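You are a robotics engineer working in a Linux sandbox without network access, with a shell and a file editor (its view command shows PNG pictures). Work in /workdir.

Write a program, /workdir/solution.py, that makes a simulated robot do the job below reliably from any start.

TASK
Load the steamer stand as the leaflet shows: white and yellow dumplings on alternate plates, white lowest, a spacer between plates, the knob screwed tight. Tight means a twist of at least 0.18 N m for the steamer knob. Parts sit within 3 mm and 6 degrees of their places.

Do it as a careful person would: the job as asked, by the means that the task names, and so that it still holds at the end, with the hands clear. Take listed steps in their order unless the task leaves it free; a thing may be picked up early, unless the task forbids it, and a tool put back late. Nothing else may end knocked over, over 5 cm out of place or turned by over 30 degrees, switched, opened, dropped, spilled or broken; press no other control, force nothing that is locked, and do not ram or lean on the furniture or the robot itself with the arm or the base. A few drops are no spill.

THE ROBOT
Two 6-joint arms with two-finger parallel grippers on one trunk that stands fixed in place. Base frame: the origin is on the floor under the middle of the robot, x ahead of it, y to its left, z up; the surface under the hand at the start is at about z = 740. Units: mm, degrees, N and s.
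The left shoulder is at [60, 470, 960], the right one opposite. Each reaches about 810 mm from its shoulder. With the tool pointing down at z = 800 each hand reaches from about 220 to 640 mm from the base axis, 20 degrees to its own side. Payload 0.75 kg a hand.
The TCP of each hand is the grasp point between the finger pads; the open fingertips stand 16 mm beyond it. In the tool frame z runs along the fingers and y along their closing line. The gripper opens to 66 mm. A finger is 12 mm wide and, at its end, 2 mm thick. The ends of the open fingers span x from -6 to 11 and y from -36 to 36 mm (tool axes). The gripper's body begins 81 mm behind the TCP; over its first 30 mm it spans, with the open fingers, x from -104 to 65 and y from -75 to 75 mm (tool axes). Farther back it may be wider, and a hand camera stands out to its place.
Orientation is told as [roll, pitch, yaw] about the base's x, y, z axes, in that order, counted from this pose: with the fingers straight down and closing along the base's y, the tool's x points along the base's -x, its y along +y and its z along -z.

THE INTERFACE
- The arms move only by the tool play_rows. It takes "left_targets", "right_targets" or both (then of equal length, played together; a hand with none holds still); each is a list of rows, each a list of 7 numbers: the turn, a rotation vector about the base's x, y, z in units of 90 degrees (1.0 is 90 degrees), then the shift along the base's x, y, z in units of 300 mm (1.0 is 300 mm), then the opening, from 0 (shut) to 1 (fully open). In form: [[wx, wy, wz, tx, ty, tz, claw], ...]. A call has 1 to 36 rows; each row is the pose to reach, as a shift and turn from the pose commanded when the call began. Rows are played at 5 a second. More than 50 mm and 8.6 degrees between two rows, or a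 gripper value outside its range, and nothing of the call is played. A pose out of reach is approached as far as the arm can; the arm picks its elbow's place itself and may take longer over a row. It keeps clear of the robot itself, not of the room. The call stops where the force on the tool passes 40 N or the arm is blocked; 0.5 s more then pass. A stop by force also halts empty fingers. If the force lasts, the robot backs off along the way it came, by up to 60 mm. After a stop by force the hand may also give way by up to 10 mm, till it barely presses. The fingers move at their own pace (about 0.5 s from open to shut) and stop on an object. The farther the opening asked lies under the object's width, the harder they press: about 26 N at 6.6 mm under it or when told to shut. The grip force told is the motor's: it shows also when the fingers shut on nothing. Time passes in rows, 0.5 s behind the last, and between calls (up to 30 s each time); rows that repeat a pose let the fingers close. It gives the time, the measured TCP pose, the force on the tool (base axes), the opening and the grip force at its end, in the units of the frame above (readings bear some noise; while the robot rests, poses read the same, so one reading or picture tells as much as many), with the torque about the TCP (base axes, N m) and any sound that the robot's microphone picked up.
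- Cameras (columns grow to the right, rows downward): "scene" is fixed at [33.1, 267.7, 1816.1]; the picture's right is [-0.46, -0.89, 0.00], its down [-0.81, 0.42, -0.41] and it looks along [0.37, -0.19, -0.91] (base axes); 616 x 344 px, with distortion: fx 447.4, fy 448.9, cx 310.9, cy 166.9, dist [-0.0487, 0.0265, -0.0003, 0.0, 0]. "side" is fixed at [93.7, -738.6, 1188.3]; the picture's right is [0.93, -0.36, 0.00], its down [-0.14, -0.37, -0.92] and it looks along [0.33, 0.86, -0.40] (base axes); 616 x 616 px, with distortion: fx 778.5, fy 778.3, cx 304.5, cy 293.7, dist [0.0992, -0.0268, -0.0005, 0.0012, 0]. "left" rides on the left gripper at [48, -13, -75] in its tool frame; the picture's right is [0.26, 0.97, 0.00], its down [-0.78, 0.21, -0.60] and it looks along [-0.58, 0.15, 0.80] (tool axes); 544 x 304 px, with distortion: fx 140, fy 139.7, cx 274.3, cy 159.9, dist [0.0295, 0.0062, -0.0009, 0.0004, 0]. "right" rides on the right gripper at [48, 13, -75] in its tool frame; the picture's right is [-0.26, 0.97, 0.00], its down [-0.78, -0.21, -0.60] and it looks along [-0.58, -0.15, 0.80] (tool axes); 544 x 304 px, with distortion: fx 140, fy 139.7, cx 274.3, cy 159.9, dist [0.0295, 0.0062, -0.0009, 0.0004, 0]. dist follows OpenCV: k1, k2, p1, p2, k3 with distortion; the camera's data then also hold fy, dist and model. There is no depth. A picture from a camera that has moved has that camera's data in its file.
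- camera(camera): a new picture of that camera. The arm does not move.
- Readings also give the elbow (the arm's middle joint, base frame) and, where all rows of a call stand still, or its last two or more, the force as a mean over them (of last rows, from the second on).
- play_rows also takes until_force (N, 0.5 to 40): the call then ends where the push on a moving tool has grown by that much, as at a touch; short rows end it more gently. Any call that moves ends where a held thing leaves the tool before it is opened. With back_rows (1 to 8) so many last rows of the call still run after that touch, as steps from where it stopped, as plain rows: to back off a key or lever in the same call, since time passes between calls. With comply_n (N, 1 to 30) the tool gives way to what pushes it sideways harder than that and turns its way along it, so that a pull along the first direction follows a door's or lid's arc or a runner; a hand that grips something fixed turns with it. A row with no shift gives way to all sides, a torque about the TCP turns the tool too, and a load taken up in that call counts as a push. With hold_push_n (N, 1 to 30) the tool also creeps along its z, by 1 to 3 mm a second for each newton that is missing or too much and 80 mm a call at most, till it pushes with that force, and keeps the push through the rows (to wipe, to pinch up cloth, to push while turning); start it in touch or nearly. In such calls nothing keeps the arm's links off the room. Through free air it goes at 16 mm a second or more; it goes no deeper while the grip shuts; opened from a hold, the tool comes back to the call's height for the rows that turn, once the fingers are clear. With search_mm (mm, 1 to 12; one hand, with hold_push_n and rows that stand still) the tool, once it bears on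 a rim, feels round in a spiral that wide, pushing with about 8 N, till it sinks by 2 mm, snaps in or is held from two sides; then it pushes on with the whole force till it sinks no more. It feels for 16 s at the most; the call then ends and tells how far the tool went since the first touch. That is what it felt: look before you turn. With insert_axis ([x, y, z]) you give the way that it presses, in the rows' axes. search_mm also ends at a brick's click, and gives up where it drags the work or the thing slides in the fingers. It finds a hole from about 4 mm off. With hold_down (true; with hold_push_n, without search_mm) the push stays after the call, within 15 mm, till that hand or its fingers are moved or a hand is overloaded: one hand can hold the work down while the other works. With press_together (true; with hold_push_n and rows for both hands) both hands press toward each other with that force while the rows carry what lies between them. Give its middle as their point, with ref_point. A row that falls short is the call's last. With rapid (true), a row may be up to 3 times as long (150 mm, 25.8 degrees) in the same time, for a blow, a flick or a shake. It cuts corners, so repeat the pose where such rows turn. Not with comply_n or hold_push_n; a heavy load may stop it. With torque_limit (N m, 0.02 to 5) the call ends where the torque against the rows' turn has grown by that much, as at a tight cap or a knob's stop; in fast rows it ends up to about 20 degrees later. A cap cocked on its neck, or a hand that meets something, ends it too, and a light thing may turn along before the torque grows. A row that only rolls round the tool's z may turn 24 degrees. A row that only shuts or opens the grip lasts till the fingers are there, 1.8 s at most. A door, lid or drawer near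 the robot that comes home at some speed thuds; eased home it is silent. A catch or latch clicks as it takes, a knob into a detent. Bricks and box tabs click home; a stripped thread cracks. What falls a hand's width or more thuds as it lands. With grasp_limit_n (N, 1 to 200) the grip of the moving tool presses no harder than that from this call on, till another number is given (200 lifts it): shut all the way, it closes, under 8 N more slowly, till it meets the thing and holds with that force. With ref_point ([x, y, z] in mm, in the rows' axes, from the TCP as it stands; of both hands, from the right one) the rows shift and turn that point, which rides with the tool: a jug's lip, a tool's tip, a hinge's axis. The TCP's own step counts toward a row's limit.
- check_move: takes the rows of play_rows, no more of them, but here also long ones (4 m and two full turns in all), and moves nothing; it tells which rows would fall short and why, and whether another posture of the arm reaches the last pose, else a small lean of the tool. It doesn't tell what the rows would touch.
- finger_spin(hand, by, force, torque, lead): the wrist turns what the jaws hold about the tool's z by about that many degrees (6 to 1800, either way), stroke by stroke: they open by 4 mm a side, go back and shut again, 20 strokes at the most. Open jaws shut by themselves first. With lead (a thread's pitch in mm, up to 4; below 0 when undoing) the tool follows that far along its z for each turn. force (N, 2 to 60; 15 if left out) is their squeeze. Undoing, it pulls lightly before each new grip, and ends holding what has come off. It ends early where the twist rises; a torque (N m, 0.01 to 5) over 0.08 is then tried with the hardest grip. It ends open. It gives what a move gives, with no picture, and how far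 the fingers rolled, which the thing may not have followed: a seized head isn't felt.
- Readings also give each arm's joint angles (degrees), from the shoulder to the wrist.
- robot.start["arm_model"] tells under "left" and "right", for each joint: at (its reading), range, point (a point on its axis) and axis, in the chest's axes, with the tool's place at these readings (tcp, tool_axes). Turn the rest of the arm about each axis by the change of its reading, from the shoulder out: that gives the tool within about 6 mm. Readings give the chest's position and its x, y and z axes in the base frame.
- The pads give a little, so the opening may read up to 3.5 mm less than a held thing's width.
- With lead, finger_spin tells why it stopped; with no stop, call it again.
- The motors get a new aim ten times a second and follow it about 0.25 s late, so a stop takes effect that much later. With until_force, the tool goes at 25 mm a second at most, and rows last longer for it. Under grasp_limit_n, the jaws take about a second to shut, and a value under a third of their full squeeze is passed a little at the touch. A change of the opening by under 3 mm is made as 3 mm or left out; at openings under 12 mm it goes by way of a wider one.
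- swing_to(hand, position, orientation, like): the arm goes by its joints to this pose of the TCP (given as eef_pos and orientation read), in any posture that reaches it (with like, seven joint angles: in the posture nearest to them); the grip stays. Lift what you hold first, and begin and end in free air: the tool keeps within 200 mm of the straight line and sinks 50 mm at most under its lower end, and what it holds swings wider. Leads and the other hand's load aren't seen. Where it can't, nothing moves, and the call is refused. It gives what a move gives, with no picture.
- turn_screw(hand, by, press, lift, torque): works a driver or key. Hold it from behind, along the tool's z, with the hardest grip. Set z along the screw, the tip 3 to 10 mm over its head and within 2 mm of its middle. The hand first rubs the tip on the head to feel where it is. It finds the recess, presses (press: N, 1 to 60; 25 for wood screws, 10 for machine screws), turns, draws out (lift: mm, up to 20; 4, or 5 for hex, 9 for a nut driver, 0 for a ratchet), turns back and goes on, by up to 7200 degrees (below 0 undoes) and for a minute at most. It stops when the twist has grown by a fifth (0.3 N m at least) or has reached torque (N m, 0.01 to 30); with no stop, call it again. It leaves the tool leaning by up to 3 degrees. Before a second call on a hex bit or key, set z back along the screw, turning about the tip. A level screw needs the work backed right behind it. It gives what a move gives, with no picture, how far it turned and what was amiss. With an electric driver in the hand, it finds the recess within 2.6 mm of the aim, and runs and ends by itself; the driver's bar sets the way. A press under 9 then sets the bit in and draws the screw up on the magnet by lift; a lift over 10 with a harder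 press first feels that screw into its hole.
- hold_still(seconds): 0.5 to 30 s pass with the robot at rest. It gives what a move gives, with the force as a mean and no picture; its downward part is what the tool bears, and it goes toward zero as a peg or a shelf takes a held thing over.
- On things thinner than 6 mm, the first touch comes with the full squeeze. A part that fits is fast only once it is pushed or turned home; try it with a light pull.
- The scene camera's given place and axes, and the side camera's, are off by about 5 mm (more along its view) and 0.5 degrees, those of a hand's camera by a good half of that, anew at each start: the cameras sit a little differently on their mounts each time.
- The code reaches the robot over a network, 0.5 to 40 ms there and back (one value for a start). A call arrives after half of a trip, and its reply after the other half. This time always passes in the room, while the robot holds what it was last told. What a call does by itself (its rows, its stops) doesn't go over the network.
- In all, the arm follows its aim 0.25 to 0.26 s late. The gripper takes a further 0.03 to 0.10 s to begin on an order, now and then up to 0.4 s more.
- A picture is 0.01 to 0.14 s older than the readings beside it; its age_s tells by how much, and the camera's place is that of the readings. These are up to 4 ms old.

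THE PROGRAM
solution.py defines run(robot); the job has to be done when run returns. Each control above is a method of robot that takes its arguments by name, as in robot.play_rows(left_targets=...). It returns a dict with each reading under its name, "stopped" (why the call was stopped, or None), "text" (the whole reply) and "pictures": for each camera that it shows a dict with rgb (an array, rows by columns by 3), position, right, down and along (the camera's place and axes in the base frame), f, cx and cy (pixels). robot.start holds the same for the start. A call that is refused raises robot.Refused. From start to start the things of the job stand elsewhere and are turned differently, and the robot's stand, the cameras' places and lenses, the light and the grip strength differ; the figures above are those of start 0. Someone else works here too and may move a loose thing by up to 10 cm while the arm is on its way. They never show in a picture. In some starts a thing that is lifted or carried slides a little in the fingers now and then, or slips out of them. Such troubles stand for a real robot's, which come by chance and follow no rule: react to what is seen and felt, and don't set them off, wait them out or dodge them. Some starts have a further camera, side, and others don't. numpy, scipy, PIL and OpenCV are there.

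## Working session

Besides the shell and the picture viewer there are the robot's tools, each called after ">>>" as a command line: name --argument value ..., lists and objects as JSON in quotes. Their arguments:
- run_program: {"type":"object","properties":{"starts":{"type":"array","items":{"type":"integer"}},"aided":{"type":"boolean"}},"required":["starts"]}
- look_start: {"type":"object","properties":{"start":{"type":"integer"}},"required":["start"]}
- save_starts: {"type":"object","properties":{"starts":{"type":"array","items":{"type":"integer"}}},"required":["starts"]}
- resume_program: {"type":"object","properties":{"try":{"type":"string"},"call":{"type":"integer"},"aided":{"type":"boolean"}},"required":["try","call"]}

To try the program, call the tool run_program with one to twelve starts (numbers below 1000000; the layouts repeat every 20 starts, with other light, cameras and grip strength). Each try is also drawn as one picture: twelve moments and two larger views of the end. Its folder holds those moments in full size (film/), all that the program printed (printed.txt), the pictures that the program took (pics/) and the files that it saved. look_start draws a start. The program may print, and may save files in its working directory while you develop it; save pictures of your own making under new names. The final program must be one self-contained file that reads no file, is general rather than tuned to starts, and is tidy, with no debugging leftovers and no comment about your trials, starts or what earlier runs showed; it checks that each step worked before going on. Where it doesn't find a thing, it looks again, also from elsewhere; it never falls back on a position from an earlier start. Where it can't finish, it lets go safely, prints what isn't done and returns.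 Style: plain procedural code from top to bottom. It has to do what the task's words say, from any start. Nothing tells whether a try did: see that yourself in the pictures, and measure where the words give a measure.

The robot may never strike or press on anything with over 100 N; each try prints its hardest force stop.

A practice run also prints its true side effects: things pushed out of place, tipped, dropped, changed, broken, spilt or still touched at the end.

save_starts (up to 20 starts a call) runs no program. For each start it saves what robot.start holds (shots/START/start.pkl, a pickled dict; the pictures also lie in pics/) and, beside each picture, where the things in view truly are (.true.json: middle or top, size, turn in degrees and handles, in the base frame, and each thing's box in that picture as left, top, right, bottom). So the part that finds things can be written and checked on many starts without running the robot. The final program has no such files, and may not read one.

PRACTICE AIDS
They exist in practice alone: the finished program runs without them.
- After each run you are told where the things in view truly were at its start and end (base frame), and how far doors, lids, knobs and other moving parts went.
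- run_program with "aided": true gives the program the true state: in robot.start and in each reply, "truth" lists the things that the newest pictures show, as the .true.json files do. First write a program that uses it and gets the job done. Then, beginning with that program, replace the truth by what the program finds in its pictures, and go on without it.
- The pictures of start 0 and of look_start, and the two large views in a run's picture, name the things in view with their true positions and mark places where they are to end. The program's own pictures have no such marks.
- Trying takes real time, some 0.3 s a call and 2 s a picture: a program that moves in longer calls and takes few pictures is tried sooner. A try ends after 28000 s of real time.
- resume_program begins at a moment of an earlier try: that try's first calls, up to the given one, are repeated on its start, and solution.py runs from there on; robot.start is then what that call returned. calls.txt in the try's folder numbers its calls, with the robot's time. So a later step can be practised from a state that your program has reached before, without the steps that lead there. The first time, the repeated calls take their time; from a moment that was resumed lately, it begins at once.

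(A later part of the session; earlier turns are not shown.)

```bash
cd /workdir && cat src/p5*.py src/p6*.py
```

```text
# ---------------------------------------------------------------- planning

def shell(low, high):
    """Points on the faces of a box."""
    ticks = [np.linspace(a, b, int((b - a) / 9) + 2) for a, b in zip(low, high)]
    points = np.stack(np.meshgrid(*ticks), -1).reshape(-1, 3)
    return points[((points == low) | (points == high)).any(1)]


def gripper_points(hand, *openings):
    """Points on a gripper in its tool frame, with the fingers at each of these openings."""
    body = np.concatenate([shell(*box) for box in GRIPPER_BOXES]) * [1, SIDE[hand], 1]
    fingers = [np.linspace(corners[:-1], corners[1:], 5).reshape(-1, 3)
               for opening in openings for corners in finger_corners(opening)]
    return np.concatenate([body] + fingers)


def part_points(part):
    """Points on a part, in its own frame."""
    profile = PROFILE.get(part["kind"], [(60, 5), (PLATE_RADIUS, PLATE_FLAT), (9, 0)])
    return np.concatenate([ring(height * UP, radius + 1, 8 + int(radius / 2))[:, 0] for radius, height in profile])


def obstacles(but=None):
    """What the hands keep clear of, as upright cylinders: x, y, radius and top."""
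    wide = 1e5
    solids = [(0, 0, wide, TABLE), (-wide, 0, wide + PLATFORM_EDGE, PLATFORM_TOP), (0, 0, 130, 2000)]
    solids += [(*shoulder(hand)[:2], 110, 1010) for hand in HANDS]
    solids += [(wide, 0, wide - STATE["far"] - 0.3 * height, TABLE + height) for height in (40, 100, 200, 330)]
    for part in STATE["parts"]:
        if part is but:
            continue
        if lean(part["pose"]) > 20:
            solids.append((*middle(part)[:2], RADIUS[part["kind"]] + 9, middle(part)[2] + RADIUS[part["kind"]]))
        else:
            profile = PROFILE.get(part["kind"], [(PLATE_RADIUS, WELL_FLOOR + 4), (9, PLATE_TOP)])
            solids += [(*part["pose"][:2, 3], radius, part["pose"][2, 3] + top) for radius, top in profile]
    return np.array(solids)


def crowding(poses, points, solids, extra=0.0):
    """From 0 (clear) to 1 (touching), how near these tool points come to the solids at each pose."""
    wanted = np.clip(3 - 0.07 * points[:, 2], 2, 9) + extra
    worst = []
    for pose in poses:
        places = apply(pose, points)
        near = solids[(length(solids[:, :2] - pose[:2, 3]) < solids[:, 2] + 230)
                      & (solids[:, 3] > places[:, 2].min() - wanted.max())]
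        low = places[:, 2] < near[near[:, 3] < 1000, 3].max(initial=0) + wanted
        low[::7] = True
        beside = np.maximum(length(places[low, None, :2] - near[:, :2]) - near[:, 2], 0)
        above = np.maximum(places[low, None, 2] - near[:, 3], 0)
        worst.append(1 - (np.hypot(beside, above) / wanted[low, None]).min(initial=1))
    return np.array(worst)


def travel(hand, pose):
    """Go up, across by the joints and down to a pose, no higher than it takes to keep clear of everything."""
    arm = STATE[hand]
    points = gripper_points(hand, arm["opening"], arm["width"], (arm["opening"] + arm["width"]) / 2)
    if arm["holds"]:
        points = np.vstack([points, apply(arm["grip"], part_points(arm["holds"]))])
    ends = np.array([tool_pose(hand), pose])
    solids = obstacles(arm["holds"])
    routes = []
    for level in np.arange(ends[:, 2, 3].min(), max(ends[:, 2, 3].max() + 1, TABLE + 340), 20):
        rises = np.maximum(level - ends[:, 2, 3], 0)
        stops = np.clip(joints_for(hand, shifted(ends, np.outer(rises, UP))), JOINT_LOW, JOINT_HIGH)
        stops[0, 5] = arm["joints"][5] + wrapped(stops[0, 5] - arm["joints"][5])
        nearness = crowding(tool_pose(hand, np.linspace(*stops, 40)), points, solids, 12).max()
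        routes.append((nearness + 0.001 * level, rises, stops))
        if nearness < 0.1:
            break
    _, rises, stops = min(routes, key=lambda route: route[0])
    pace = 32 if arm["holds"] else 44
    if rises[0] > 5:
        glide(hand, tool_pose(hand, stops[0]), pace)
    follow(hand, [arm["expected"], stops[1]], pace)
    if rises[1] > 5:
        glide(hand, pose, pace)


def park(hand):
    """Leave the middle of the table to the other hand, and keep it in view."""
    if abs(STATE[hand]["joints"] - PARKED).max() > 5:
        STATE[hand]["opening"] = FULL_OPENING
        travel(hand, tool_pose(hand, PARKED))


def overlook(hand, spot, turned=0, tilt=30, height=230):
    """A picture from above a spot, or from as near to there as the hand gets."""
    park(OTHER[hand])
    STATE[hand]["opening"] = FULL_OPENING
    shifts = grid(400, 20).reshape(-1, 3)
    places = np.r_[spot[:2], TABLE + height] + np.vstack([shifts + rise * UP for rise in (0, 40, 80)])
    places = places[np.argsort(length(places - np.r_[spot[:2], TABLE + height]))]
    poses = frame(places, attitude(bearing(places - shoulder(hand)) + SIDE[hand] * turned, tilt))
    points, solids = gripper_points(hand, FULL_OPENING), obstacles()
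    for pose in poses[joint_margin(joints_for(hand, poses)) > 4]:
        if crowding([pose], points, solids, 15)[0] < 0.05:
            travel(hand, pose)
            break
    return look(hand)


def grasps(part, tilts):
    """Tool poses for taking a part. The jaws close level and across its axis."""
    kind, pose, spot = part["kind"], part["pose"], middle(part)
    if abs(pose[2, 2]) > 0.97:
        headings, tips = YAWS, max(spot[2] + TIP_HEIGHT[kind] - MIDDLE[kind], TABLE + 4)
    else:
        headings, tips = bearing(pose[:3, 2]) + np.array([0, 180]), spot[2] + 4 - RADIUS[kind]
    axes = attitude(headings[:, None], tilts).reshape(-1, 3, 3)
    places = spot - axes @ [0 if kind == "knob" else 2, 0, 9]
    places[:, 2] = tips - (axes @ finger_corners(0)[0, 0].T)[:, 2].min(1)
    return frame(places, axes)


def strain(hand, poses, rise, load):
    """What it costs a hand to come down on these poses from this height; infinite out of reach."""
    low, high = [joints_for(hand, shifted(poses, height * UP)) for height in (0, rise)]
    margin = np.minimum(joint_margin(low), joint_margin(high))
    swerve = abs(low[..., 5] - high[..., 5]) / 60
    stretch = np.maximum(90 - np.minimum(low[..., 2], high[..., 2]), 0) / 40
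    cost = np.exp(-abs(margin) / 8) + swerve + (1 + load) * stretch ** 2
    return np.where((margin > 0) & (swerve < 1), cost, np.inf), low[..., 5]


def headroom(part):
    """How far above its grasp a hand is clear of a part, and of the rod if the part is on the stand."""
    on_stand = part["placed"] and part["kind"] not in SOFT or part["kind"] == "stand"
    return TABLE + ROD_TOP + 25 - part["pose"][2, 3] - TIP_HEIGHT[part["kind"]] if on_stand else HOVER


def plan(part, picks, goals, rise, hands=HANDS):
    """The best way to bring a part to one of its goals: hand, tool pose at the pick, goal and cost."""
    places = goals @ np.linalg.inv(part["pose"]) @ picks[:, None]
    solids, load = obstacles(part), WEIGHT.get(part["kind"], 0.0)
    best = (None, None, None, np.inf)
    for hand in hands:
        held = bool(STATE[hand]["holds"])
        pick_cost, pick_roll = strain(hand, picks[:, None], headroom(part), load)
        place_cost, place_roll = strain(hand, places, rise, load)
        # The camera measures best what lies straight below it.
        slant = 1 + picks[:, None, 2, :3] @ CAMERA_SIGHT
        costs = (0 if held else pick_cost) + place_cost + 2 * slant
        costs += abs(pick_roll - place_roll) / 400 + abs(pick_roll - STATE[hand]["joints"][5]) / 2000
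        points = gripper_points(hand, GAPE[part["kind"]])
        crowded = {}
        for i, j in zip(*np.unravel_index(np.argsort(costs, None), costs.shape)):
            cost = costs[i, j]
            if cost >= best[3]:
                break
            for pose in [shifted(places[i, j], 5 * UP)] if held else [picks[i], places[i, j]]:
                key = (pose + 0.0012).round(2).tobytes()
                if key not in crowded:
                    crowded[key] = crowding([pose], points, solids)[0]
                cost += 4 * crowded[key] if crowded[key] < (0.8 if held else 0.5) else np.inf
            if cost < best[3]:
                best = (hand, picks[i], goals[j], cost)
    return best


# -------------------------------------------------- calibration and survey

def sighting(view, part):
    """Where a view shows a part and how surely, both in the camera's own frame."""
    large = part["kind"] in FLAT
    found = fit([view], part["kind"], part["pose"], [8, 8, 12, 3 * large, 3 * large, 8 * (part["kind"] == "plate")])
    information = found["information"] * np.outer(*[[1, 1, 1, large, large, large]] * 2)
    noise = np.diag([0.3, 0.3, 0.5, 0.7, 0.7, 100]) ** 2
    sight = part["pose"][:3, 3] - view["pose"][:3, 3]
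    noise[:3, :3] += np.outer(sight, sight) * (0.003 if large else 0.05) ** 2
    information = np.linalg.solve(np.eye(6) + information @ noise, information)
    axes = np.kron(np.eye(2), view["pose"][:3, :3])
    return np.linalg.inv(view["pose"]) @ found["pose"], axes.T @ information @ axes


def calibrate(views, marks):
    """Find the errors of both arms at which all sightings of each mark agree on one place."""
    values = np.concatenate([STATE[hand]["errors"] for hand in HANDS] + [mark["pose"][:2, 3] for mark in marks])
    prior = np.r_[np.tile(ERROR_SPREAD, 2) ** -2, np.zeros(2 * len(marks))]
    for scale in (100, 30, 10, 5, 3, 3):
        normal, pull = np.diag(prior + 1e-4), prior * values
        for view in views:
            errors = values[18 * HANDS.index(view["hand"]):][:18]
            view["trials"] = np.linalg.inv([camera_pose(view, errors + 0.01 * e) for e in np.eye(19, 18)])
        for k, mark in enumerate(marks):
            place = np.r_[values[36 + 2 * k:][:2], mark["pose"][2, 3], 1]
            for view, seen, information in mark["sightings"]:
                misses = np.c_[view["trials"][:, :3] @ place - seen[:3, 3],
                               np.degrees(np.cross(seen[:3, 2], view["trials"][:, :3, 2]))]
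                slopes = np.zeros((6, len(values)))
                slopes[:, 18 * HANDS.index(view["hand"]):][:, :18] = (misses[:18] - misses[18]).T / 0.01
                slopes[:3, 36 + 2 * k:][:, :2] = view["trials"][18, :3, :2]
                weighted = slopes.T @ information / (1 + misses[18] @ information @ misses[18] / scale ** 2)
                normal += weighted @ slopes
                pull += weighted @ misses[18]
        values = values - np.linalg.solve(normal, pull)
    for k, hand in enumerate(HANDS):
        STATE[hand]["errors"] = values[18 * k:][:18]
    for k, mark in enumerate(marks):
        mark["pose"][:2, 3] = values[36 + 2 * k:][:2]
    for view in views:
        view["pose"] = camera_pose(view, STATE[view["hand"]]["errors"])


def landmarks(views, kinds, gate):
    """Parts of these kinds that several views show, each with its sightings."""
    marks = []
    for view in views:
        for kind in kinds:
            for part in detect(view, kind):
                if part["score"] < (0.6 if kind in GOLDEN else 0.4):
                    continue
                same = [mark for mark in marks if mark["kind"] == kind and apart(mark["pose"], part["pose"]) < gate]
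                if not same:
                    marks.append(dict(part, sightings=[]))
                (same or marks)[-1]["sightings"].append((view, *sighting(view, part)))
    return [mark for mark in marks if len(mark["sightings"]) > 1]


def sweep(ahead=0):
    return [overlook(hand, (x + ahead, SIDE[hand] * y), turned, tilt)
            for hand in HANDS for x, y, turned, tilt in SWEEP]


def nearer_hand(spot):
    return min(HANDS, key=lambda hand: length(spot[:2] - shoulder(hand)[:2]))


def survey():
    """Calibrate both arms, first from high up and then close to the parts, and find every part."""
    STATE["parts"] = []
    views = sweep()
    calibrate(views, landmarks(views, FLAT, 60))
    marks = landmarks(views, (*FLAT, "yellow"), 20)
    calibrate(views, marks)
    for kind in (*FLAT, "yellow"):
        find(views, kind)
        require(known(kind), f"no {NAME[kind]} is in sight")
    STATE["far"] = max(part["pose"][0, 3] for part in STATE["parts"]) + 60
    stand = middle(deck())
    close = []
    for kind in ("yellow", "plate"):
        centre = np.mean([middle(part) for part in known(kind)], axis=0)
        hand = nearer_hand(centre)
        close += [overlook(hand, stand, 340, 35, 215), overlook(hand, centre, 340, 30, 150),
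                  overlook(hand, centre - [50, 0, 0], 180, 0, 130), overlook(hand, centre - [90, 0, 0], 40, 30, 120),
                  overlook(hand, stand - [150, 0, 0], 90, 10, 210)]
    views = close + views
    for part in STATE["parts"]:
        part["sightings"] = []
        for view in views:
            if shown(view, part) > 0.5:
                clear = uncovered(view, part)
                found = best_fit([clear], part["kind"], [part["pose"]], 3)
                if found["score"] > 0.45:
                    part["sightings"].append((view, *sighting(clear, found)))
    calibrate(views, STATE["parts"])
    print(*[STATE[h]["errors"].round(1) for h in HANDS], sep="\n")  # DEBUG
    for kind in filter(missing, COUNT):
        find(close, kind)
    for kind in filter(missing, COUNT):
        find(views, kind)
        require(not missing(kind), f"a {NAME[kind]} is not in sight")
    STATE["far"] = max(part["pose"][0, 3] for part in STATE["parts"]) + 60
    places = np.float32([middle(part)[:2] for part in known(*SOFT)])
    centre, size, angle = cv2.minAreaRect(places)
    STATE["tray"] = cv2.boxPoints((centre, np.add(size, 2 * TRAY_MARGIN), angle))
    rims = [ring(middle(part), RADIUS[part["kind"]], 16)[:, 0, :2] for part in STATE["parts"]]
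    STATE["table"] = cv2.convexHull(np.float32(np.vstack(rims + [STATE["tray"]])))


def review(views):
    """Bring what is known about the parts up to date with these views."""
    for kind in filter(missing, ("plate", "spacer", "knob") * len(known("stand"))):
        seats = next_seat(kind, np.arange(0, 120, 5) if kind == "plate" else [0])
        chosen = best_views(views, {"kind": kind, "pose": seats[0]})
        found = chosen and best_fit(chosen, kind, seats, 3)
        print("  on the rod?", kind, found and found["score"])  # DEBUG
        if found and found["score"] > 0.45:
            STATE["parts"].append({"kind": kind, "pose": found["pose"], "placed": True})
    if known("stand") and best_views(views, deck()) and not locate(deck(), best_views(views, deck())):
        follow_stand(views)
    for kind in filter(missing, COUNT):
        find(views, kind)
    for kind in filter(missing, COUNT if known("stand") else ()):
        find(views, kind, strayed=True)


def shift_stand(pose):
    """Take it that the stand's top now has this pose, and that all that is on the stand went along."""
    top = deck()
    before = frame(np.r_[known("stand")[0]["pose"][:2, 3], pose[2, 3]], about(2, bearing(top["pose"][:3, 0])))
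    for part in known("stand") + placed(*COUNT):
        part["pose"] = pose if part is top else pose @ np.linalg.inv(before) @ part["pose"]


def follow_stand(views):
    """Find the stand again after it has been shifted."""
    top = deck()
    found = [part for view in views for part in detect(view, top["kind"], top["pose"][2, 3])
             if apart(part["pose"], top["pose"]) < 130]
    require(found, "the stand is not in sight")
    shift_stand(max(found, key=lambda part: part["score"])["pose"])


def search(spot):
    """Look round a spot from several sides, and over the whole table if something stays missing."""
    hand = nearer_hand(spot)
    views = [overlook(OTHER[hand], spot, 330, 30, 215)]
    for x, y, turned, tilt in ((-30, -70, 330, 30), (0, 70, 270, 25), (-60, 0, 180, 0)):
        views.append(overlook(hand, spot + [x, SIDE[hand] * y, 0], turned, tilt, 170))
    review(views)
    if any(map(missing, COUNT)):
        review(views + sweep(STATE["far"] - FIRST_REACH - 60))
```

```bash
cd /workdir && cat src/p7*.py
```

```text
# ---------------------------------------------------------- handling parts

def gauge(hand, view):
    """Measure how the held part sits in the fingers."""
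    arm = STATE[hand]
    kind, grip = arm["holds"]["kind"], arm["grip"]
    local = dict(view, pose=np.linalg.inv(tool_pose(hand, view["joints"])) @ view["pose"])
    shifts = grid(9, 1.5).reshape(-1, 3)[:, [0, 2, 1]]
    angles = (0, -5, 5, -10, 10) if kind == "plate" else (0,)
    poses = [frame([0, 0, 0], about(1, pitch)) @ grip @ frame([0, 0, 0], about(2, yaw))
             for pitch in angles for yaw in angles]
    scores = np.array([match(local, kind, pose, shifts) for pose in poses]) - 0.02 * length(shifts)
    i, j = np.unravel_index(scores.argmax(), scores.shape)
    spread = [3, 3, 3, 4, 4, 4] if kind == "plate" else [2, 1, 2, 0.5, 0.5 if kind in SOFT else 3, 0.5]
    fits = [fit([local], kind, guess, spread, (4, 3, 2, 1.5)) for guess in (grip, shifted(poses[i], shifts[j]))]
    found = fits[int(fits[1]["share"] > fits[0]["share"] + 0.1)]
    print("  gauge", len(LOG) - 1, found["pose"][:3, 3] - grip[:3, 3], turn_vector(found["pose"][:3, :3] @ grip[:3, :3].T), "share %.2f %.2f" % (fits[0]["share"], fits[1]["share"]), "width", arm["width"])  # DEBUG
    if found["share"] > 0.4:
        arm["grip"] = found["pose"]
    arm["holds"]["pose"] = tool_pose(hand) @ arm["grip"]


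def seize(part, goals, rise, tilts=TILTS, hands=HANDS):
    """Shut a hand on a part so that it can be brought to one of these goals. Gives that hand."""
    kind = part["kind"]
    STATE["busy"] = part
    for _ in range(3):
        hand, grasp = plan(part, grasps(part, tilts), goals, rise, hands)[:2]
        require(hand, f"no hand gets at the {NAME[kind]}")
        print("== take", kind, len(LOG), hand, "head %.0f tilt %.0f" % (bearing(np.cross(UP, grasp[:3, 1])), np.degrees(np.arcsin(grasp[2, 0]))))  # DEBUG
        arm, before = STATE[hand], part["pose"]
        park(OTHER[hand])
        arm["opening"] = GAPE[kind]
        travel(hand, shifted(grasp, headroom(part) * UP))
        confirm(part, [look(hand)])
        grasp = part["pose"] @ np.linalg.inv(before) @ grasp
        if apart(before, part["pose"]) < 5:
            break
    descend(hand, grasp, (22, 8, 0))
    set_opening(hand, 0, 3, grasp_limit_n=SQUEEZE.get(kind, 200))
    print("  width", arm["width"])  # DEBUG
    require(0.72 < arm["width"] / GRIP_WIDTH[kind] < 1.15, f"the fingers missed the {NAME[kind]}")
    grip = np.linalg.inv(tool_pose(hand)) @ part["pose"]
    grip[1, 3] -= apply(grip, MIDDLE[kind] * UP)[1]
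    arm.update(holds=part, grip=grip)
    return hand


def take(part, goals, rise, tilts=TILTS, hands=HANDS):
    hand = seize(part, goals, rise, tilts, hands)
    part["placed"] = False
    STATE[hand]["load"] = WEIGHT.get(part["kind"], 0.0)
    glide(hand, shifted(tool_pose(hand), HOVER * UP))
    gauge(hand, look(hand))
    return hand


def holding_at(hand, goal):
    """The tool pose at which the held part has this pose."""
    return goal @ np.linalg.inv(STATE[hand]["grip"])


def carry(hand, goals, rise):
    """Bring the held part over the best of its goals. Gives that goal and the view from there."""
    part = STATE[hand]["holds"]
    goal = plan(part, tool_pose(hand)[None], goals, rise, [hand])[2]
    require(goal is not None, f"the {NAME[part['kind']]} sits too badly in the fingers")
    travel(hand, shifted(holding_at(hand, goal), rise * UP))
    view = look(hand)
    gauge(hand, view)
    return goal, view


def aim(goal, view):
    """A goal on the stand, corrected by where this view shows the stand."""
    before = deck()["pose"]
    confirm(deck(), [view])
    return deck()["pose"] @ np.linalg.inv(before) @ goal


def let_go(hand, goal):
    arm = STATE[hand]
    part = arm["holds"]
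    part["pose"] = goal
    arm.update(holds=None, load=0.0)
    set_opening(hand, GAPE[part["kind"]] - 5 * (part["kind"] in SOFT), 3)
    glide(hand, shifted(tool_pose(hand), max(headroom(part), HOVER) * UP), 25)


def set_down(hand, goal):
    """Lower the held part onto its goal, let it go and see where it has come to rest."""
    arm = STATE[hand]
    part, place = arm["holds"], holding_at(hand, goal)
    descend(hand, place, (20, 6), 0.9)
    arm["load"] = 0.0
    miss = glide(hand, place, 4, free=False)
    print("  set down", miss)  # DEBUG
    let_go(hand, goal)
    view = look(hand)
    confirm(part, [view])
    return view


def free_spots(part, keep_clear=()):
    """Places on the bare table with room round this part, the nearest first."""
    spots = (np.r_[middle(part)[:2], TABLE] + grid(400, 10)).reshape(-1, 3)
    radius = RADIUS[part["kind"]]
    room = np.minimum(-inside(STATE["tray"], spots), inside(STATE["table"], spots)) - radius + 15
    for other in [*STATE["parts"], *keep_clear]:
        if other is not part:
            extent = PLATE_RADIUS + 20 if other["kind"] == "stand" else RADIUS[other["kind"]]
            room = np.minimum(room, length((spots - middle(other))[:, :2]) - radius - extent)
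    reach = np.max([length((spots - shoulder(hand))[:, :2]) for hand in HANDS], axis=0)
    costs = length(spots - middle(part)) + 12 * np.maximum(35 - room, 0) + 2 * np.maximum(reach - 640, 0)
    return spots[room > 10][np.argsort(costs[room > 10])]


def inside(polygon, spots):
    return np.array([cv2.pointPolygonTest(polygon, (float(x), float(y)), True) for x, y, _ in spots])


def move(part, spots, attitudes):
    """Put a part down at the first of these spots to which a hand can bring it."""
    for spot in spots[:120:15]:
        goals = frame(spot, attitudes)
        if plan(part, grasps(part, ANY_TILTS), goals, HOVER)[0]:
            hand = take(part, goals, HOVER, ANY_TILTS)
            set_down(hand, carry(hand, goals, HOVER)[0])
            return True
    return False


def stand_up(part, keep_clear=()):
    """Set a small part upright on a free spot, laying it down anew first where one grip won't do."""
    STATE["busy"] = part
    for _ in range(3):
        spots = free_spots(part, keep_clear)
        if move(part, spots, about(2, YAWS)):
            return
        away = bearing(shoulder(nearer_hand(spots[0])) - spots[0]) + np.arange(-40, 41, 20)
        lying = about(2, away)[:, None] @ about(1, 90) @ about(2, YAWS)
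        move(part, spots + RADIUS[part["kind"]] * UP, lying.reshape(-1, 3, 3))
    raise RuntimeError(f"the {NAME[part['kind']]} could not be set upright")


def ready(kind, goals, rise, tilts=TILTS, hands=HANDS):
    """A loose part of this kind near the goals, upright and where it can be taken."""
    parts = sorted(loose(kind), key=lambda part: apart(part["pose"], goals[0]))
    require(parts, f"no {NAME[kind]} is in sight")
    costs = []
    for part in parts[:3]:
        if lean(part["pose"]) > 20:
            stand_up(part)
        costs.append(plan(part, grasps(part, tilts), goals, rise, hands)[3])
        if costs[-1] < 1.5 or apart(part["pose"], deck()["pose"]) < PLATE_RADIUS:
            break
    if min(costs) == np.inf:
        spots = free_spots(parts[0])
        near = length((spots - shoulder(nearer_hand(goals[0, :3, 3])))[:, :2]) < UPRIGHT_REACH
        move(parts[0], spots[near], about(2, YAWS))
    return parts[np.argmin(costs)]


def feel_round(radius, count):
    """Level offsets to try one after the other: none at first, then ever wider ones."""
    return radius * np.linspace(0, 1, count)[:, None] ** 0.5 * toward(137.5 * np.arange(count))


def sinks(hand, pose):
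    """Lower the tool gently to this pose. Tells whether it got there."""
    miss = glide(hand, pose, 4, free=False)
    print("  in", len(LOG) - 1, miss)  # DEBUG
    return miss[2] < 4


def enter(hand, mouth):
    """Ease the held part over the rod's thin end and then over the shoulder below that."""
    if not sinks(hand, shifted(mouth, -7 * UP)):
        return False
    for aside in feel_round(1.5, 5):
        if aside.any():
            glide(hand, shifted(mouth, aside - 4 * UP), 4, free=False)
        if sinks(hand, shifted(mouth, aside - 16 * UP)):
            return True
    return False


def thread(hand, goal, watch):
    """Lower the held part over the rod to its seat, feeling round for the rod if need be."""
    part = STATE[hand]["holds"]
    entry = TABLE + ROD_TOP - goal[2, 3]
    for aside in feel_round(3.5, 12):
        mouth = holding_at(hand, shifted(goal, aside + entry * UP))
        descend(hand, mouth, (12, 5), 0.8)
        watch_stand(watch)
        if enter(hand, mouth):
            break
        glide(hand, shifted(mouth, 16 * UP))
        gauge(hand, look(hand))
    else:
        raise RuntimeError(f"the {part['kind']} does not go onto the rod")
    watch_stand(watch)
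    place = holding_at(hand, goal)
    for height in np.linspace(entry - 16, 5, int(entry / 50) + 2)[1:] if entry > 25 else ():
        require(glide(hand, shifted(place, height * UP), 10)[2] < 6, f"the {part['kind']} jams on the rod")
    require(sinks(hand, place), f"the {part['kind']} does not reach its seat")
    part["placed"] = True
    let_go(hand, goal)


def inspect(hand):
    """A picture with the fingers out of the way, in which the stand is measured."""
    if STATE[hand]["width"] < FULL_OPENING - 3:
        set_opening(hand, FULL_OPENING)
    view = look(hand)
    confirm(deck(), [view])
    return view
```

```bash
cd /workdir && cat src/p8*.py; cat dev/wrap.py dev/off.py dev/lg.py dev/pv.py dev/res.py dev/sub.py mk.sh
```

```text
# ----------------------------------------------------------------- the job

def reach_excess(spots):
    """By how much the stand would be too far there for both hands to load it and one to turn the knob."""
    reaches = [length((spots - shoulder(hand))[..., :2]) for hand in HANDS]
    return np.maximum(np.min(reaches, 0) - UPRIGHT_REACH, np.max(reaches, 0) - LEANING_REACH)


def stand_spot():
    """The nearest place within reach to which the stand can be drawn in a straight line."""
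    start = np.r_[middle(deck())[:2], TABLE]
    spots = start + grid(250, 5).reshape(-1, 3)
    excess = [reach_excess(spots), RADIUS["stand"] - inside(STATE["table"], spots)]
    for places, radius in ((spots, PLATE_RADIUS + 8), ((spots + start) / 2, RADIUS["stand"])):
        excess.append(radius + inside(STATE["tray"], places))
        excess += [radius + PLATE_RADIUS + 7 - apart(frame(places), plate["pose"]) for plate in loose("plate")]
    costs = length(spots - start) + 30 * np.maximum(excess, 0).sum(0)
    costs += 120 * (length((spots - shoulder(nearer_hand(STATE["tray"].mean(0))))[:, :2]) > UPRIGHT_REACH + 15)
    for part in loose(*STAND_ROOM):
        costs += 60 * (apart(frame(spots), part["pose"]) < STAND_ROOM[part["kind"]])
    return spots[costs.argmin()]


def draw_stand_near():
    """Clear the small parts out of the stand's way and slide it over the table."""
    top = deck()
    shift = (stand_spot() - middle(top)) * [1, 1, 0]
    print("stand shift", shift, middle(top))  # DEBUG
    way = [{"kind": "stand", "pose": shifted(top["pose"], share * shift)} for share in (1, 0.7, 0.4)]
    for part in loose(*STAND_ROOM):
        gaps = [apart(part["pose"], stop["pose"]) for stop in way]
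        if gaps[0] < STAND_ROOM[part["kind"]] or min(gaps) < RADIUS["stand"] + 28 or lean(part["pose"]) > 20:
            stand_up(part, way)
    if length(shift) > 12:
        goal = way[0]["pose"]
        hand = seize(top, goal[None], headroom(top), TILTS[-1:], [nearer_hand(goal[:3, 3])])
        glide(hand, holding_at(hand, goal), 8, free=False)
        shift_stand(goal)
        let_go(hand, goal)
        inspect(hand)


def stagger_error(plate):
    """By how much a plate on the stand has to turn to stand crosswise to the one below it."""
    plates = placed("plate")
    wanted = bearing(plates[0]["pose"][:3, 0]) + STAGGER * (len(plates) - 1)
    return wrapped(wanted - bearing(plate["pose"][:3, 0]), 2 * STAGGER)


def square_plate(tolerance):
    """Turn the top plate by its hub until its wells lie between those of the plate below."""
    plate = deck()
    for _ in range(3):
        if abs(stagger_error(plate)) < tolerance:
            return
        print("stagger", stagger_error(plate))  # DEBUG
        hand = seize(plate, plate["pose"][None], headroom(plate))
        goal = nudged(plate["pose"], np.eye(6)[5] * stagger_error(plate))
        glide(hand, holding_at(hand, goal), 4, free=False)
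        let_go(hand, goal)
        inspect(hand)
    require(abs(stagger_error(plate)) < 4.5, "the plate does not stay turned as it should")


def put_on_rod(kind, yaws):
    """A held part hides the stand, so its hand measures that beforehand and the other keeps watch."""
    goals = next_seat(kind, yaws)
    rise = TABLE + ROD_TOP + 18 - goals[0, 2, 3]
    part = ready(kind, goals, rise)
    hand, grasp, goal, _ = plan(part, grasps(part, TILTS), goals, rise)
    require(hand, f"no hand gets at the {kind}")
    park(OTHER[hand])
    STATE[hand]["opening"] = FULL_OPENING
    travel(hand, shifted(goal @ np.linalg.inv(part["pose"]) @ grasp, rise * UP))
    inspect(hand)
    goals, watch = next_seat(kind, yaws), look(OTHER[hand])
    take(part, goals, rise, hands=[hand])
    thread(hand, carry(hand, goals, rise)[0], watch)
    view = inspect(hand)
    print("  seen %s %.2f" % (kind, best_fit([view], kind, [part["pose"]], 2)["score"]))  # DEBUG


def well_seats(well):
    return frame(apply(deck()["pose"], well + WELL_FLOOR * UP), about(2, YAWS))


def in_well(part, well, tolerance):
    return length(middle(part) - apply(well_seats(well)[0], MIDDLE[part["kind"]] * UP)) < tolerance


def add_dumpling(kind, well):
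    for tolerance in (1.8, 1.8, 1.8, 2.2, 2.6):
        seated = [part for part in known(kind) if in_well(part, well, tolerance)]
        if seated:
            seated[0]["placed"] = True
            return
        dumpling = ready(kind, well_seats(well), HOVER)
        hand = take(dumpling, well_seats(well), HOVER)
        goal = aim(*carry(hand, well_seats(well), HOVER))
        goal = aim(goal, set_down(hand, goal))
        print("  off by", (dumpling["pose"] - goal)[:2, 3])  # DEBUG
    raise RuntimeError("the dumpling does not stay in the middle of its well")


def over_knob(hand, height):
    """The upright tool pose on the rod's axis from which a stroke begins."""
    joints = joints_for(hand, frame(np.r_[deck()["pose"][:2, 3], TABLE + height], attitude(0, 0)))
    joints[5] = SIDE[hand] * STROKE_END
    return tool_pose(hand, joints)


def stroke_left(hand):
    return SIDE[hand] * STATE[hand]["joints"][5] + STROKE_END


def press(hand, force):
    """Bear down on what the hand grips, so that the stand stays flat and still."""
    STATE[hand]["load"] = -force
    glide(hand, shifted(tool_pose(hand, STATE[hand]["expected"]), (-0.5 if force else 0.5) * UP), free=False)


def plate_depth(hand):
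    """How far below a hand's camera the top plate is seen to lie."""
    view = uncovered(look(hand), deck())
    found = fit([view], "plate", deck()["pose"], [3, 3, 6, 2, 2, 5], (5, 3, 2, 1.5))
    print("  depth", len(LOG) - 1, found["pose"][:3, 3], found["share"])  # DEBUG
    return view["pose"][2, 3] - found["pose"][2, 3]


def start_knob():
    """Set the knob on the rod and turn it until its thread holds against a light pull."""
    hand = nearer_hand(middle(deck()))
    arm, goals, upright = STATE[hand], next_seat("knob", YAWS), np.zeros(1)
    knob = ready("knob", goals, 18, upright, [hand])
    take(knob, goals, 18, upright, [hand])
    for aside in feel_round(2.5, 6):
        travel(hand, over_knob(hand, KNOB_GRIP + 28))
        view = look(hand)
        gauge(hand, view)
        require(length(arm["grip"][:2, 3]) < 3.5 and lean(arm["grip"]) > 174, "the knob sits askew in the fingers")
        confirm(deck(), [view])
        place = over_knob(hand, KNOB_GRIP)
        place = shifted(place, (next_seat("knob", 0) - place @ arm["grip"])[:3, 3] + aside)
        descend(hand, place, (15, 8), 0.7)
        miss = glide(hand, shifted(place, -3 * UP), 3, free=False)
        print("  knob on", miss, arm["grip"][:3, 3])  # DEBUG
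        press(hand, 4)
        print("  pressed", (tool_pose(hand) - place)[:3, 3])  # DEBUG
        knob["placed"] = True
        roll(hand, stroke_left(hand))
        confirm(deck(), [look(hand)])
        lowest, depth = tool_pose(hand), plate_depth(hand)
        print("  rolled", (tool_pose(hand) - place)[:3, 3])  # DEBUG
        arm["load"] = 0.0
        miss = glide(hand, shifted(lowest, 6 * UP), 4, free=False)
        print("  pull", miss)  # DEBUG
        knob["placed"] = plate_depth(hand) - depth < 2.5
        if knob["placed"]:
            glide(hand, lowest, 4, free=False)
            knob["pose"], arm["holds"] = next_seat("knob", 0), None
            set_opening(hand, GAPE["knob"])
            return
        glide(hand, shifted(lowest, 25 * UP), 6)
    raise RuntimeError("the knob does not take the thread")


def grip_knob(hand):
    STATE[hand]["opening"] = GAPE["knob"]
    if apart(tool_pose(hand), deck()["pose"]) < 8 and lean(tool_pose(hand)) > 176:
        glide(hand, shifted(tool_pose(hand), 18 * UP))
        roll(hand, stroke_left(hand) - 2 * STROKE_END)
    else:
        park(OTHER[hand])
        travel(hand, over_knob(hand, KNOB_GRIP + 35))
    aim(np.eye(4), look(hand))
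    descend(hand, over_knob(hand, KNOB_GRIP), (8, 0), 0.8)
    set_opening(hand, 0, 2, grasp_limit_n=200)
    require(abs(STATE[hand]["width"] - GRIP_WIDTH["knob"]) < 4, "the fingers missed the knob")


def tighten_knob():
    """Screw the knob down stroke by stroke, in small steps once the twist rises.

    The twist counts from what the wrist and the free thread take by themselves.
    """
    hand = nearer_hand(middle(deck()))
    STATE["busy"] = deck()
    twist, tight = 0.0, False
    for _ in range(16):
        grip_knob(hand)
        press(hand, KNOB_PRESS)
        rising = [0.0]
        while not tight and stroke_left(hand) > 8 and len(rising) - np.argmax(rising) < 6:
            step = 8 if twist > 0.08 else 24 if STATE["screwed"] > 1400 else 105
            step = min(step, stroke_left(hand))
            STATE["twists"].append(roll(hand, step))
            STATE["screwed"] += step
            twist = STATE["twists"][-1] - np.median(STATE["twists"][:15])
            print("  screwed %.0f %.2f %.2f" % (STATE["screwed"], STATE["twists"][-1], twist), tool_pose(hand)[:3, 3], LOG[-1][2][hand + "_contact_force"], STATE[hand]["width"])  # DEBUG
            if twist > 0.08:
                rising.append(twist)
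            tight = twist > 1.45 * TIGHT or min(rising[-2:]) > 1.15 * TIGHT
        press(hand, 0)
        set_opening(hand, GAPE["knob"])
        if tight:
            return
    raise RuntimeError("the knob does not come tight")


def withdraw():
    """Put down whatever is held and bring both hands up clear of the work."""
    for hand in HANDS:
        arm = STATE[hand]
        part = arm["holds"]
        if part and part["placed"]:
            arm["holds"] = part = None
        arm["load"] = WEIGHT.get(part["kind"], 0.0) if part else 0.0
        if not part and arm["opening"] == 0:
            set_opening(hand, arm["width"] + 12)
        pose = tool_pose(hand)
        heights = np.arange(TABLE + ROD_TOP + 60 - pose[2, 3], 0, -10)
        above = [pose for pose in shifted(pose, np.outer(heights, UP)) if joint_margin(joints_for(hand, pose)) > -3]
        if above:
            glide(hand, above[0])
        if part:
            for spot in free_spots(part)[:120:15]:
                goals = frame(spot, about(2, YAWS))
                if plan(part, tool_pose(hand)[None], goals, HOVER, [hand])[0]:
                    set_down(hand, carry(hand, goals, HOVER)[0])
                    break


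def load_steamer():
    """Do what is still to be done, in the leaflet's order."""
    require(known("stand"), "the stand is not in sight")
    if not placed("plate") or reach_excess(middle(deck())) > 25:
        draw_stand_near()
    for level in range(max(len(placed("plate")) - 1, 0), len(FILLINGS)):
        if not placed("plate"):
            put_on_rod("plate", YAWS)
        elif len(placed("plate")) == level:
            put_on_rod("plate", bearing(placed("plate")[0]["pose"][:3, 0]) + STAGGER * (level + np.array([0, 2, 4])))
        if len(placed(*SOFT)) == 3 * level:
            square_plate(2.0)
        if len(placed("spacer")) == level < COUNT["spacer"]:
            put_on_rod("spacer", YAWS)
        for well in well_centres():
            add_dumpling(FILLINGS[level], well)
        square_plate(4.0)
    if not placed("knob"):
        start_knob()
    tighten_knob()


def attempt(*steps):
    """Take these steps in turn. Tells whether all of them went well."""
    try:
        for step in steps:
            step()
    except (RuntimeError, STATE["robot"].Refused) as mishap:
        print(f"Mishap: {mishap}.")
        return False
    return True


def look_around():
    if "table" in STATE:
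        search(middle(STATE["busy"]))
    else:
        survey()
    if known("stand"):
        STATE["busy"] = deck()


def clear_hands():
    for hand in HANDS:
        park(hand)


def run(robot):
    begin(robot)
    setbacks, done = [], False
    while not done and setbacks.count(len(placed(*COUNT))) < ATTEMPTS:
        done = attempt(withdraw, look_around, load_steamer)
        setbacks.append(len(placed(*COUNT)))
    for _ in range(3):
        if attempt(withdraw, clear_hands):
            break
    if done:
        print("The steamer is loaded and its knob is tight.")
    else:
        left = [f"{COUNT[kind] - len(placed(kind))} x {NAME[kind]}" for kind in COUNT if kind != "stand"]
        print("Not done: the knob is not tight. Still to go on the stand: " + ", ".join(left))


# ======== development wrapper ========
import copy, pickle, time, traceback
np.set_printoptions(suppress=True, precision=2, linewidth=200)
LOG = []
def small(p): return {'kind': p['kind'], 'pose': p['pose'].copy(), 'placed': p.get('placed')}
class Logged:
    def __init__(self, robot):
        self.robot = robot; self.start = robot.start; self.Refused = robot.Refused
        LOG.append(('start', {}, self.slim(robot.start), {}))
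    def slim(self, r):
        return {k: v for k, v in r.items() if k not in ('scene', 'side', 'left', 'right')}
    def __getattr__(self, name):
        def call(**kw):
            r = getattr(self.robot, name)(**kw)
            st = {h: {k: (v.copy() if hasattr(v, 'copy') else v) for k, v in STATE[h].items() if k != 'mounts'} for h in HANDS}
            for h in HANDS: st[h]['holds'] = st[h]['holds'] and small(st[h]['holds'])
            if name == 'camera':
                st['parts'] = [small(p) for p in STATE['parts']]
                [p.pop('sightings', 0) for p in STATE['parts']]; st['full'] = copy.deepcopy({k: v for k, v in STATE.items() if k not in ('robot', 'watch')})
            LOG.append((name, kw, self.slim(r), st))
            if r.get('stopped'): print('  [call %d %s stopped: %s]' % (len(LOG) - 1, name, r['stopped']))
            return r
        return call
_run = run
def run(robot):
    t = time.process_time()
    import io, sys, contextlib
    buf = io.StringIO()
    try:
        with contextlib.redirect_stdout(buf): _run(Logged(robot))
    except Exception: traceback.print_exc(limit=-4, file=sys.stdout); traceback.print_exc(file=buf)
    finally:
        open('trace.txt', 'w').write(buf.getvalue())
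        print(*[l[:110] for l in buf.getvalue().splitlines() if l[:1].isupper()][-8:], sep='\n')
        pickle.dump(LOG, open('log.pkl', 'wb'))
        print('calls', len(LOG), 'pics', sum(l[0] == 'camera' for l in LOG), 'cpu %.0f' % (time.process_time() - t))
"""offline helpers: load the sources, replay recorded pictures"""
import pickle, glob, numpy as np, cv2, types, json
np.set_printoptions(suppress=True,precision=2,linewidth=200)
for f in sorted(glob.glob('/workdir/src/p*.py')): exec(compile(open(f).read(),f,'exec'))
LOG=[]
def fake_init():
    STATE.clear()
    for h in HANDS: STATE[h]={'mounts':[],'holds':None,'errors':np.zeros(18)}
    STATE['parts']=[]; STATE['sightings']=[]; STATE['marks']=[]
def fake_look(r,cam):
    for h in HANDS:
        STATE[h]['joints']=inverse(h,frame(r[h+'_eef_pos'],Rotation.from_euler('xyz',r[h+'_orientation'],degrees=True).as_matrix()@about(1,180)))
        STATE[h]['width']=r[h+'_grip_width']
    STATE['robot']=types.SimpleNamespace(camera=lambda camera:r)
    v=look(cam); v['raw']=r['pictures'][cam]['rgb']; return v
def overlay(v,items,centre=None,half=40,size=400,gamma=.8):
    if centre is None: centre=outline(*items[0],v)[1].mean(0)
    Z=size/2/half; M=np.array([[1/Z,0,centre[0]-half],[0,1/Z,centre[1]-half]])
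    im=cv2.warpAffine(v['raw'],M,(size,size),flags=cv2.INTER_CUBIC|cv2.WARP_INVERSE_MAP); im=(255*(im/255.)**gamma).astype(np.uint8)
    fr=cv2.warpAffine(v['free'],M,(size,size),flags=cv2.INTER_LINEAR|cv2.WARP_INVERSE_MAP)
    im[fr<.5,2]=np.minimum(im[fr<.5,2].astype(int)+45,255)
    for k,p in items:
        for u in (outline(k,p,v)[1]-centre+half)*Z:
            if abs(u).max()<5000: cv2.circle(im,(int(round(u[0])),int(round(u[1]))),1,(255,0,0),-1)
    return im
def sheet(ims,n,name='v/a.png'):
    ims=list(ims)
    while len(ims)%n: ims.append(ims[0]*0)
    cv2.imwrite('/workdir/'+name,np.vstack([np.hstack(ims[i:i+n]) for i in range(0,len(ims),n)])[...,::-1])
def logviews(run,cams=('left','right')):
    L=pickle.load(open(sorted(glob.glob(f'/workdir/runs/{run}*/log.pkl'),key=len)[0],'rb')); fake_init(); last=L[0][2]; out=[]
    for i,(name,kw,r,st) in enumerate(L):
        if 'left_eef_pos' in r: last=r
        if name!='camera' or kw['camera'] not in cams: continue
        [STATE[h].update(errors=st[h]['errors']) for h in HANDS]; v=fake_look({**last,**r},kw['camera']); v['call']=i; v['st']=st; v['truth']=r.get('truth'); out.append(v)
    return L,out
def label(im,t):
    im=im.copy(); cv2.putText(im,str(t),(3,14),0,.45,(255,255,0),1); return im
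"""print a range of a log: run first last"""
import sys; sys.path.insert(0,'dev')
exec(open('dev/off.py').read())
run,a,b=sys.argv[1],int(sys.argv[2]),int(sys.argv[3])
L=pickle.load(open(f'runs/{run}/log.pkl','rb')); fake_init()
np.set_printoptions(precision=1)
for i in range(a,b+1):
    n,kw,r,st=L[i]
    if n=='camera': print(i,'camera',kw['camera']); continue
    h='left' if 'left_targets' in kw else 'right'
    STATE[h]['errors']=st[h]['errors']
    q=inverse(h,frame(r[h+'_eef_pos'],Rotation.from_euler('xyz',r[h+'_orientation'],degrees=True).as_matrix()@about(1,180)))
    T=tool_pose(h,q); rows=np.array(kw[h+'_targets'])
    print(i,h[0],len(rows),'cmd',rows[-1,3:6]*300,'T',T[:3,3],'q',q.round(0).astype(int),'F',np.array(r[h+'_contact_force']).round(0).astype(int),'w',r[h+'_grip_width'],'STOP'*bool(r['stopped']),r.get('sound') or '')
"""show logged pictures with known parts: run:call[:half] ..."""
import sys; sys.path.insert(0,'dev')
exec(open('dev/off.py').read())
ims=[]; cache={}
for a in sys.argv[1:]:
    run,c,*rest=a.split(':')
    if run not in cache: cache[run]=pickle.load(open(f'runs/{run}/log.pkl','rb'))
    L=cache[run]
    for c in map(int,c.split(',')):
        n,kw,r,st=L[c]; last=next(l[2] for l in L[c::-1] if 'left_eef_pos' in l[2])
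        fake_init(); [STATE[h].update(errors=st[h]['errors']) for h in HANDS]
        v=fake_look({**last,**r},kw['camera'])
        im=(255*(v['raw']/255.)**.75).astype(np.uint8)
        ims.append(label(im,f'{run} {c} {kw["camera"]}'))
sheet(ims,2)
"""res.py run call body.py : build a solution that resumes with the logged state at a camera call"""
import sys,pickle,base64,zlib,subprocess
run,c,body=sys.argv[1],int(sys.argv[2]),open(sys.argv[3]).read()
L=pickle.load(open(f'/workdir/runs/{run}/log.pkl','rb')); st=L[c][3]
if 'full' in st: full=st['full']
else:
    full={h:dict(st[h],mounts=[]) for h in ('left','right')}; full.update(parts=st['parts'],far=600,twists=[],screwed=0.)
    for h in ('left','right'):
        if full[h]['holds']: full[h]['holds']=min(full['parts'],key=lambda p:abs(p['pose']-full[h]['holds']['pose']).sum())
open('/tmp/x.py','w').write(f'''
import base64,zlib,pickle
def run(robot):
    STATE.clear(); STATE.update(pickle.loads(zlib.decompress(base64.b64decode({base64.b64encode(zlib.compress(pickle.dumps(full)))!r}))),robot=robot)
    body(robot)
'''+body)
subprocess.run(['/workdir/mk.sh','/tmp/x.py'])
def sub(f,a,b):
    import glob
    f=glob.glob(f'/workdir/src/{f}*.py')[0]; s=open(f).read(); assert s.count(a)>=1,(f,a); open(f,'w').write(s.replace(a,b))
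def redef(name,text):
    import glob,re
    for f in glob.glob('/workdir/src/p*.py'):
        s=open(f).read(); m=re.search(r'^def %s\(.*?(?=\n\n\n|\n*\Z)'%name,s,re.S|re.M)
        if m:
            if text.strip(): s=s[:m.start()]+text.strip('\n')+s[m.end():]
            else: s=s[:m.start()-3]+s[m.end():]
            open(f,'w').write(s); return
    raise KeyError(name)
#!/bin/bash
cd /workdir; cat src/p*.py "$@" dev/wrap.py > solution.py; python -m pyflakes solution.py 2>/dev/null | head; python -c "import ast;ast.parse(open('solution.py').read())"
```

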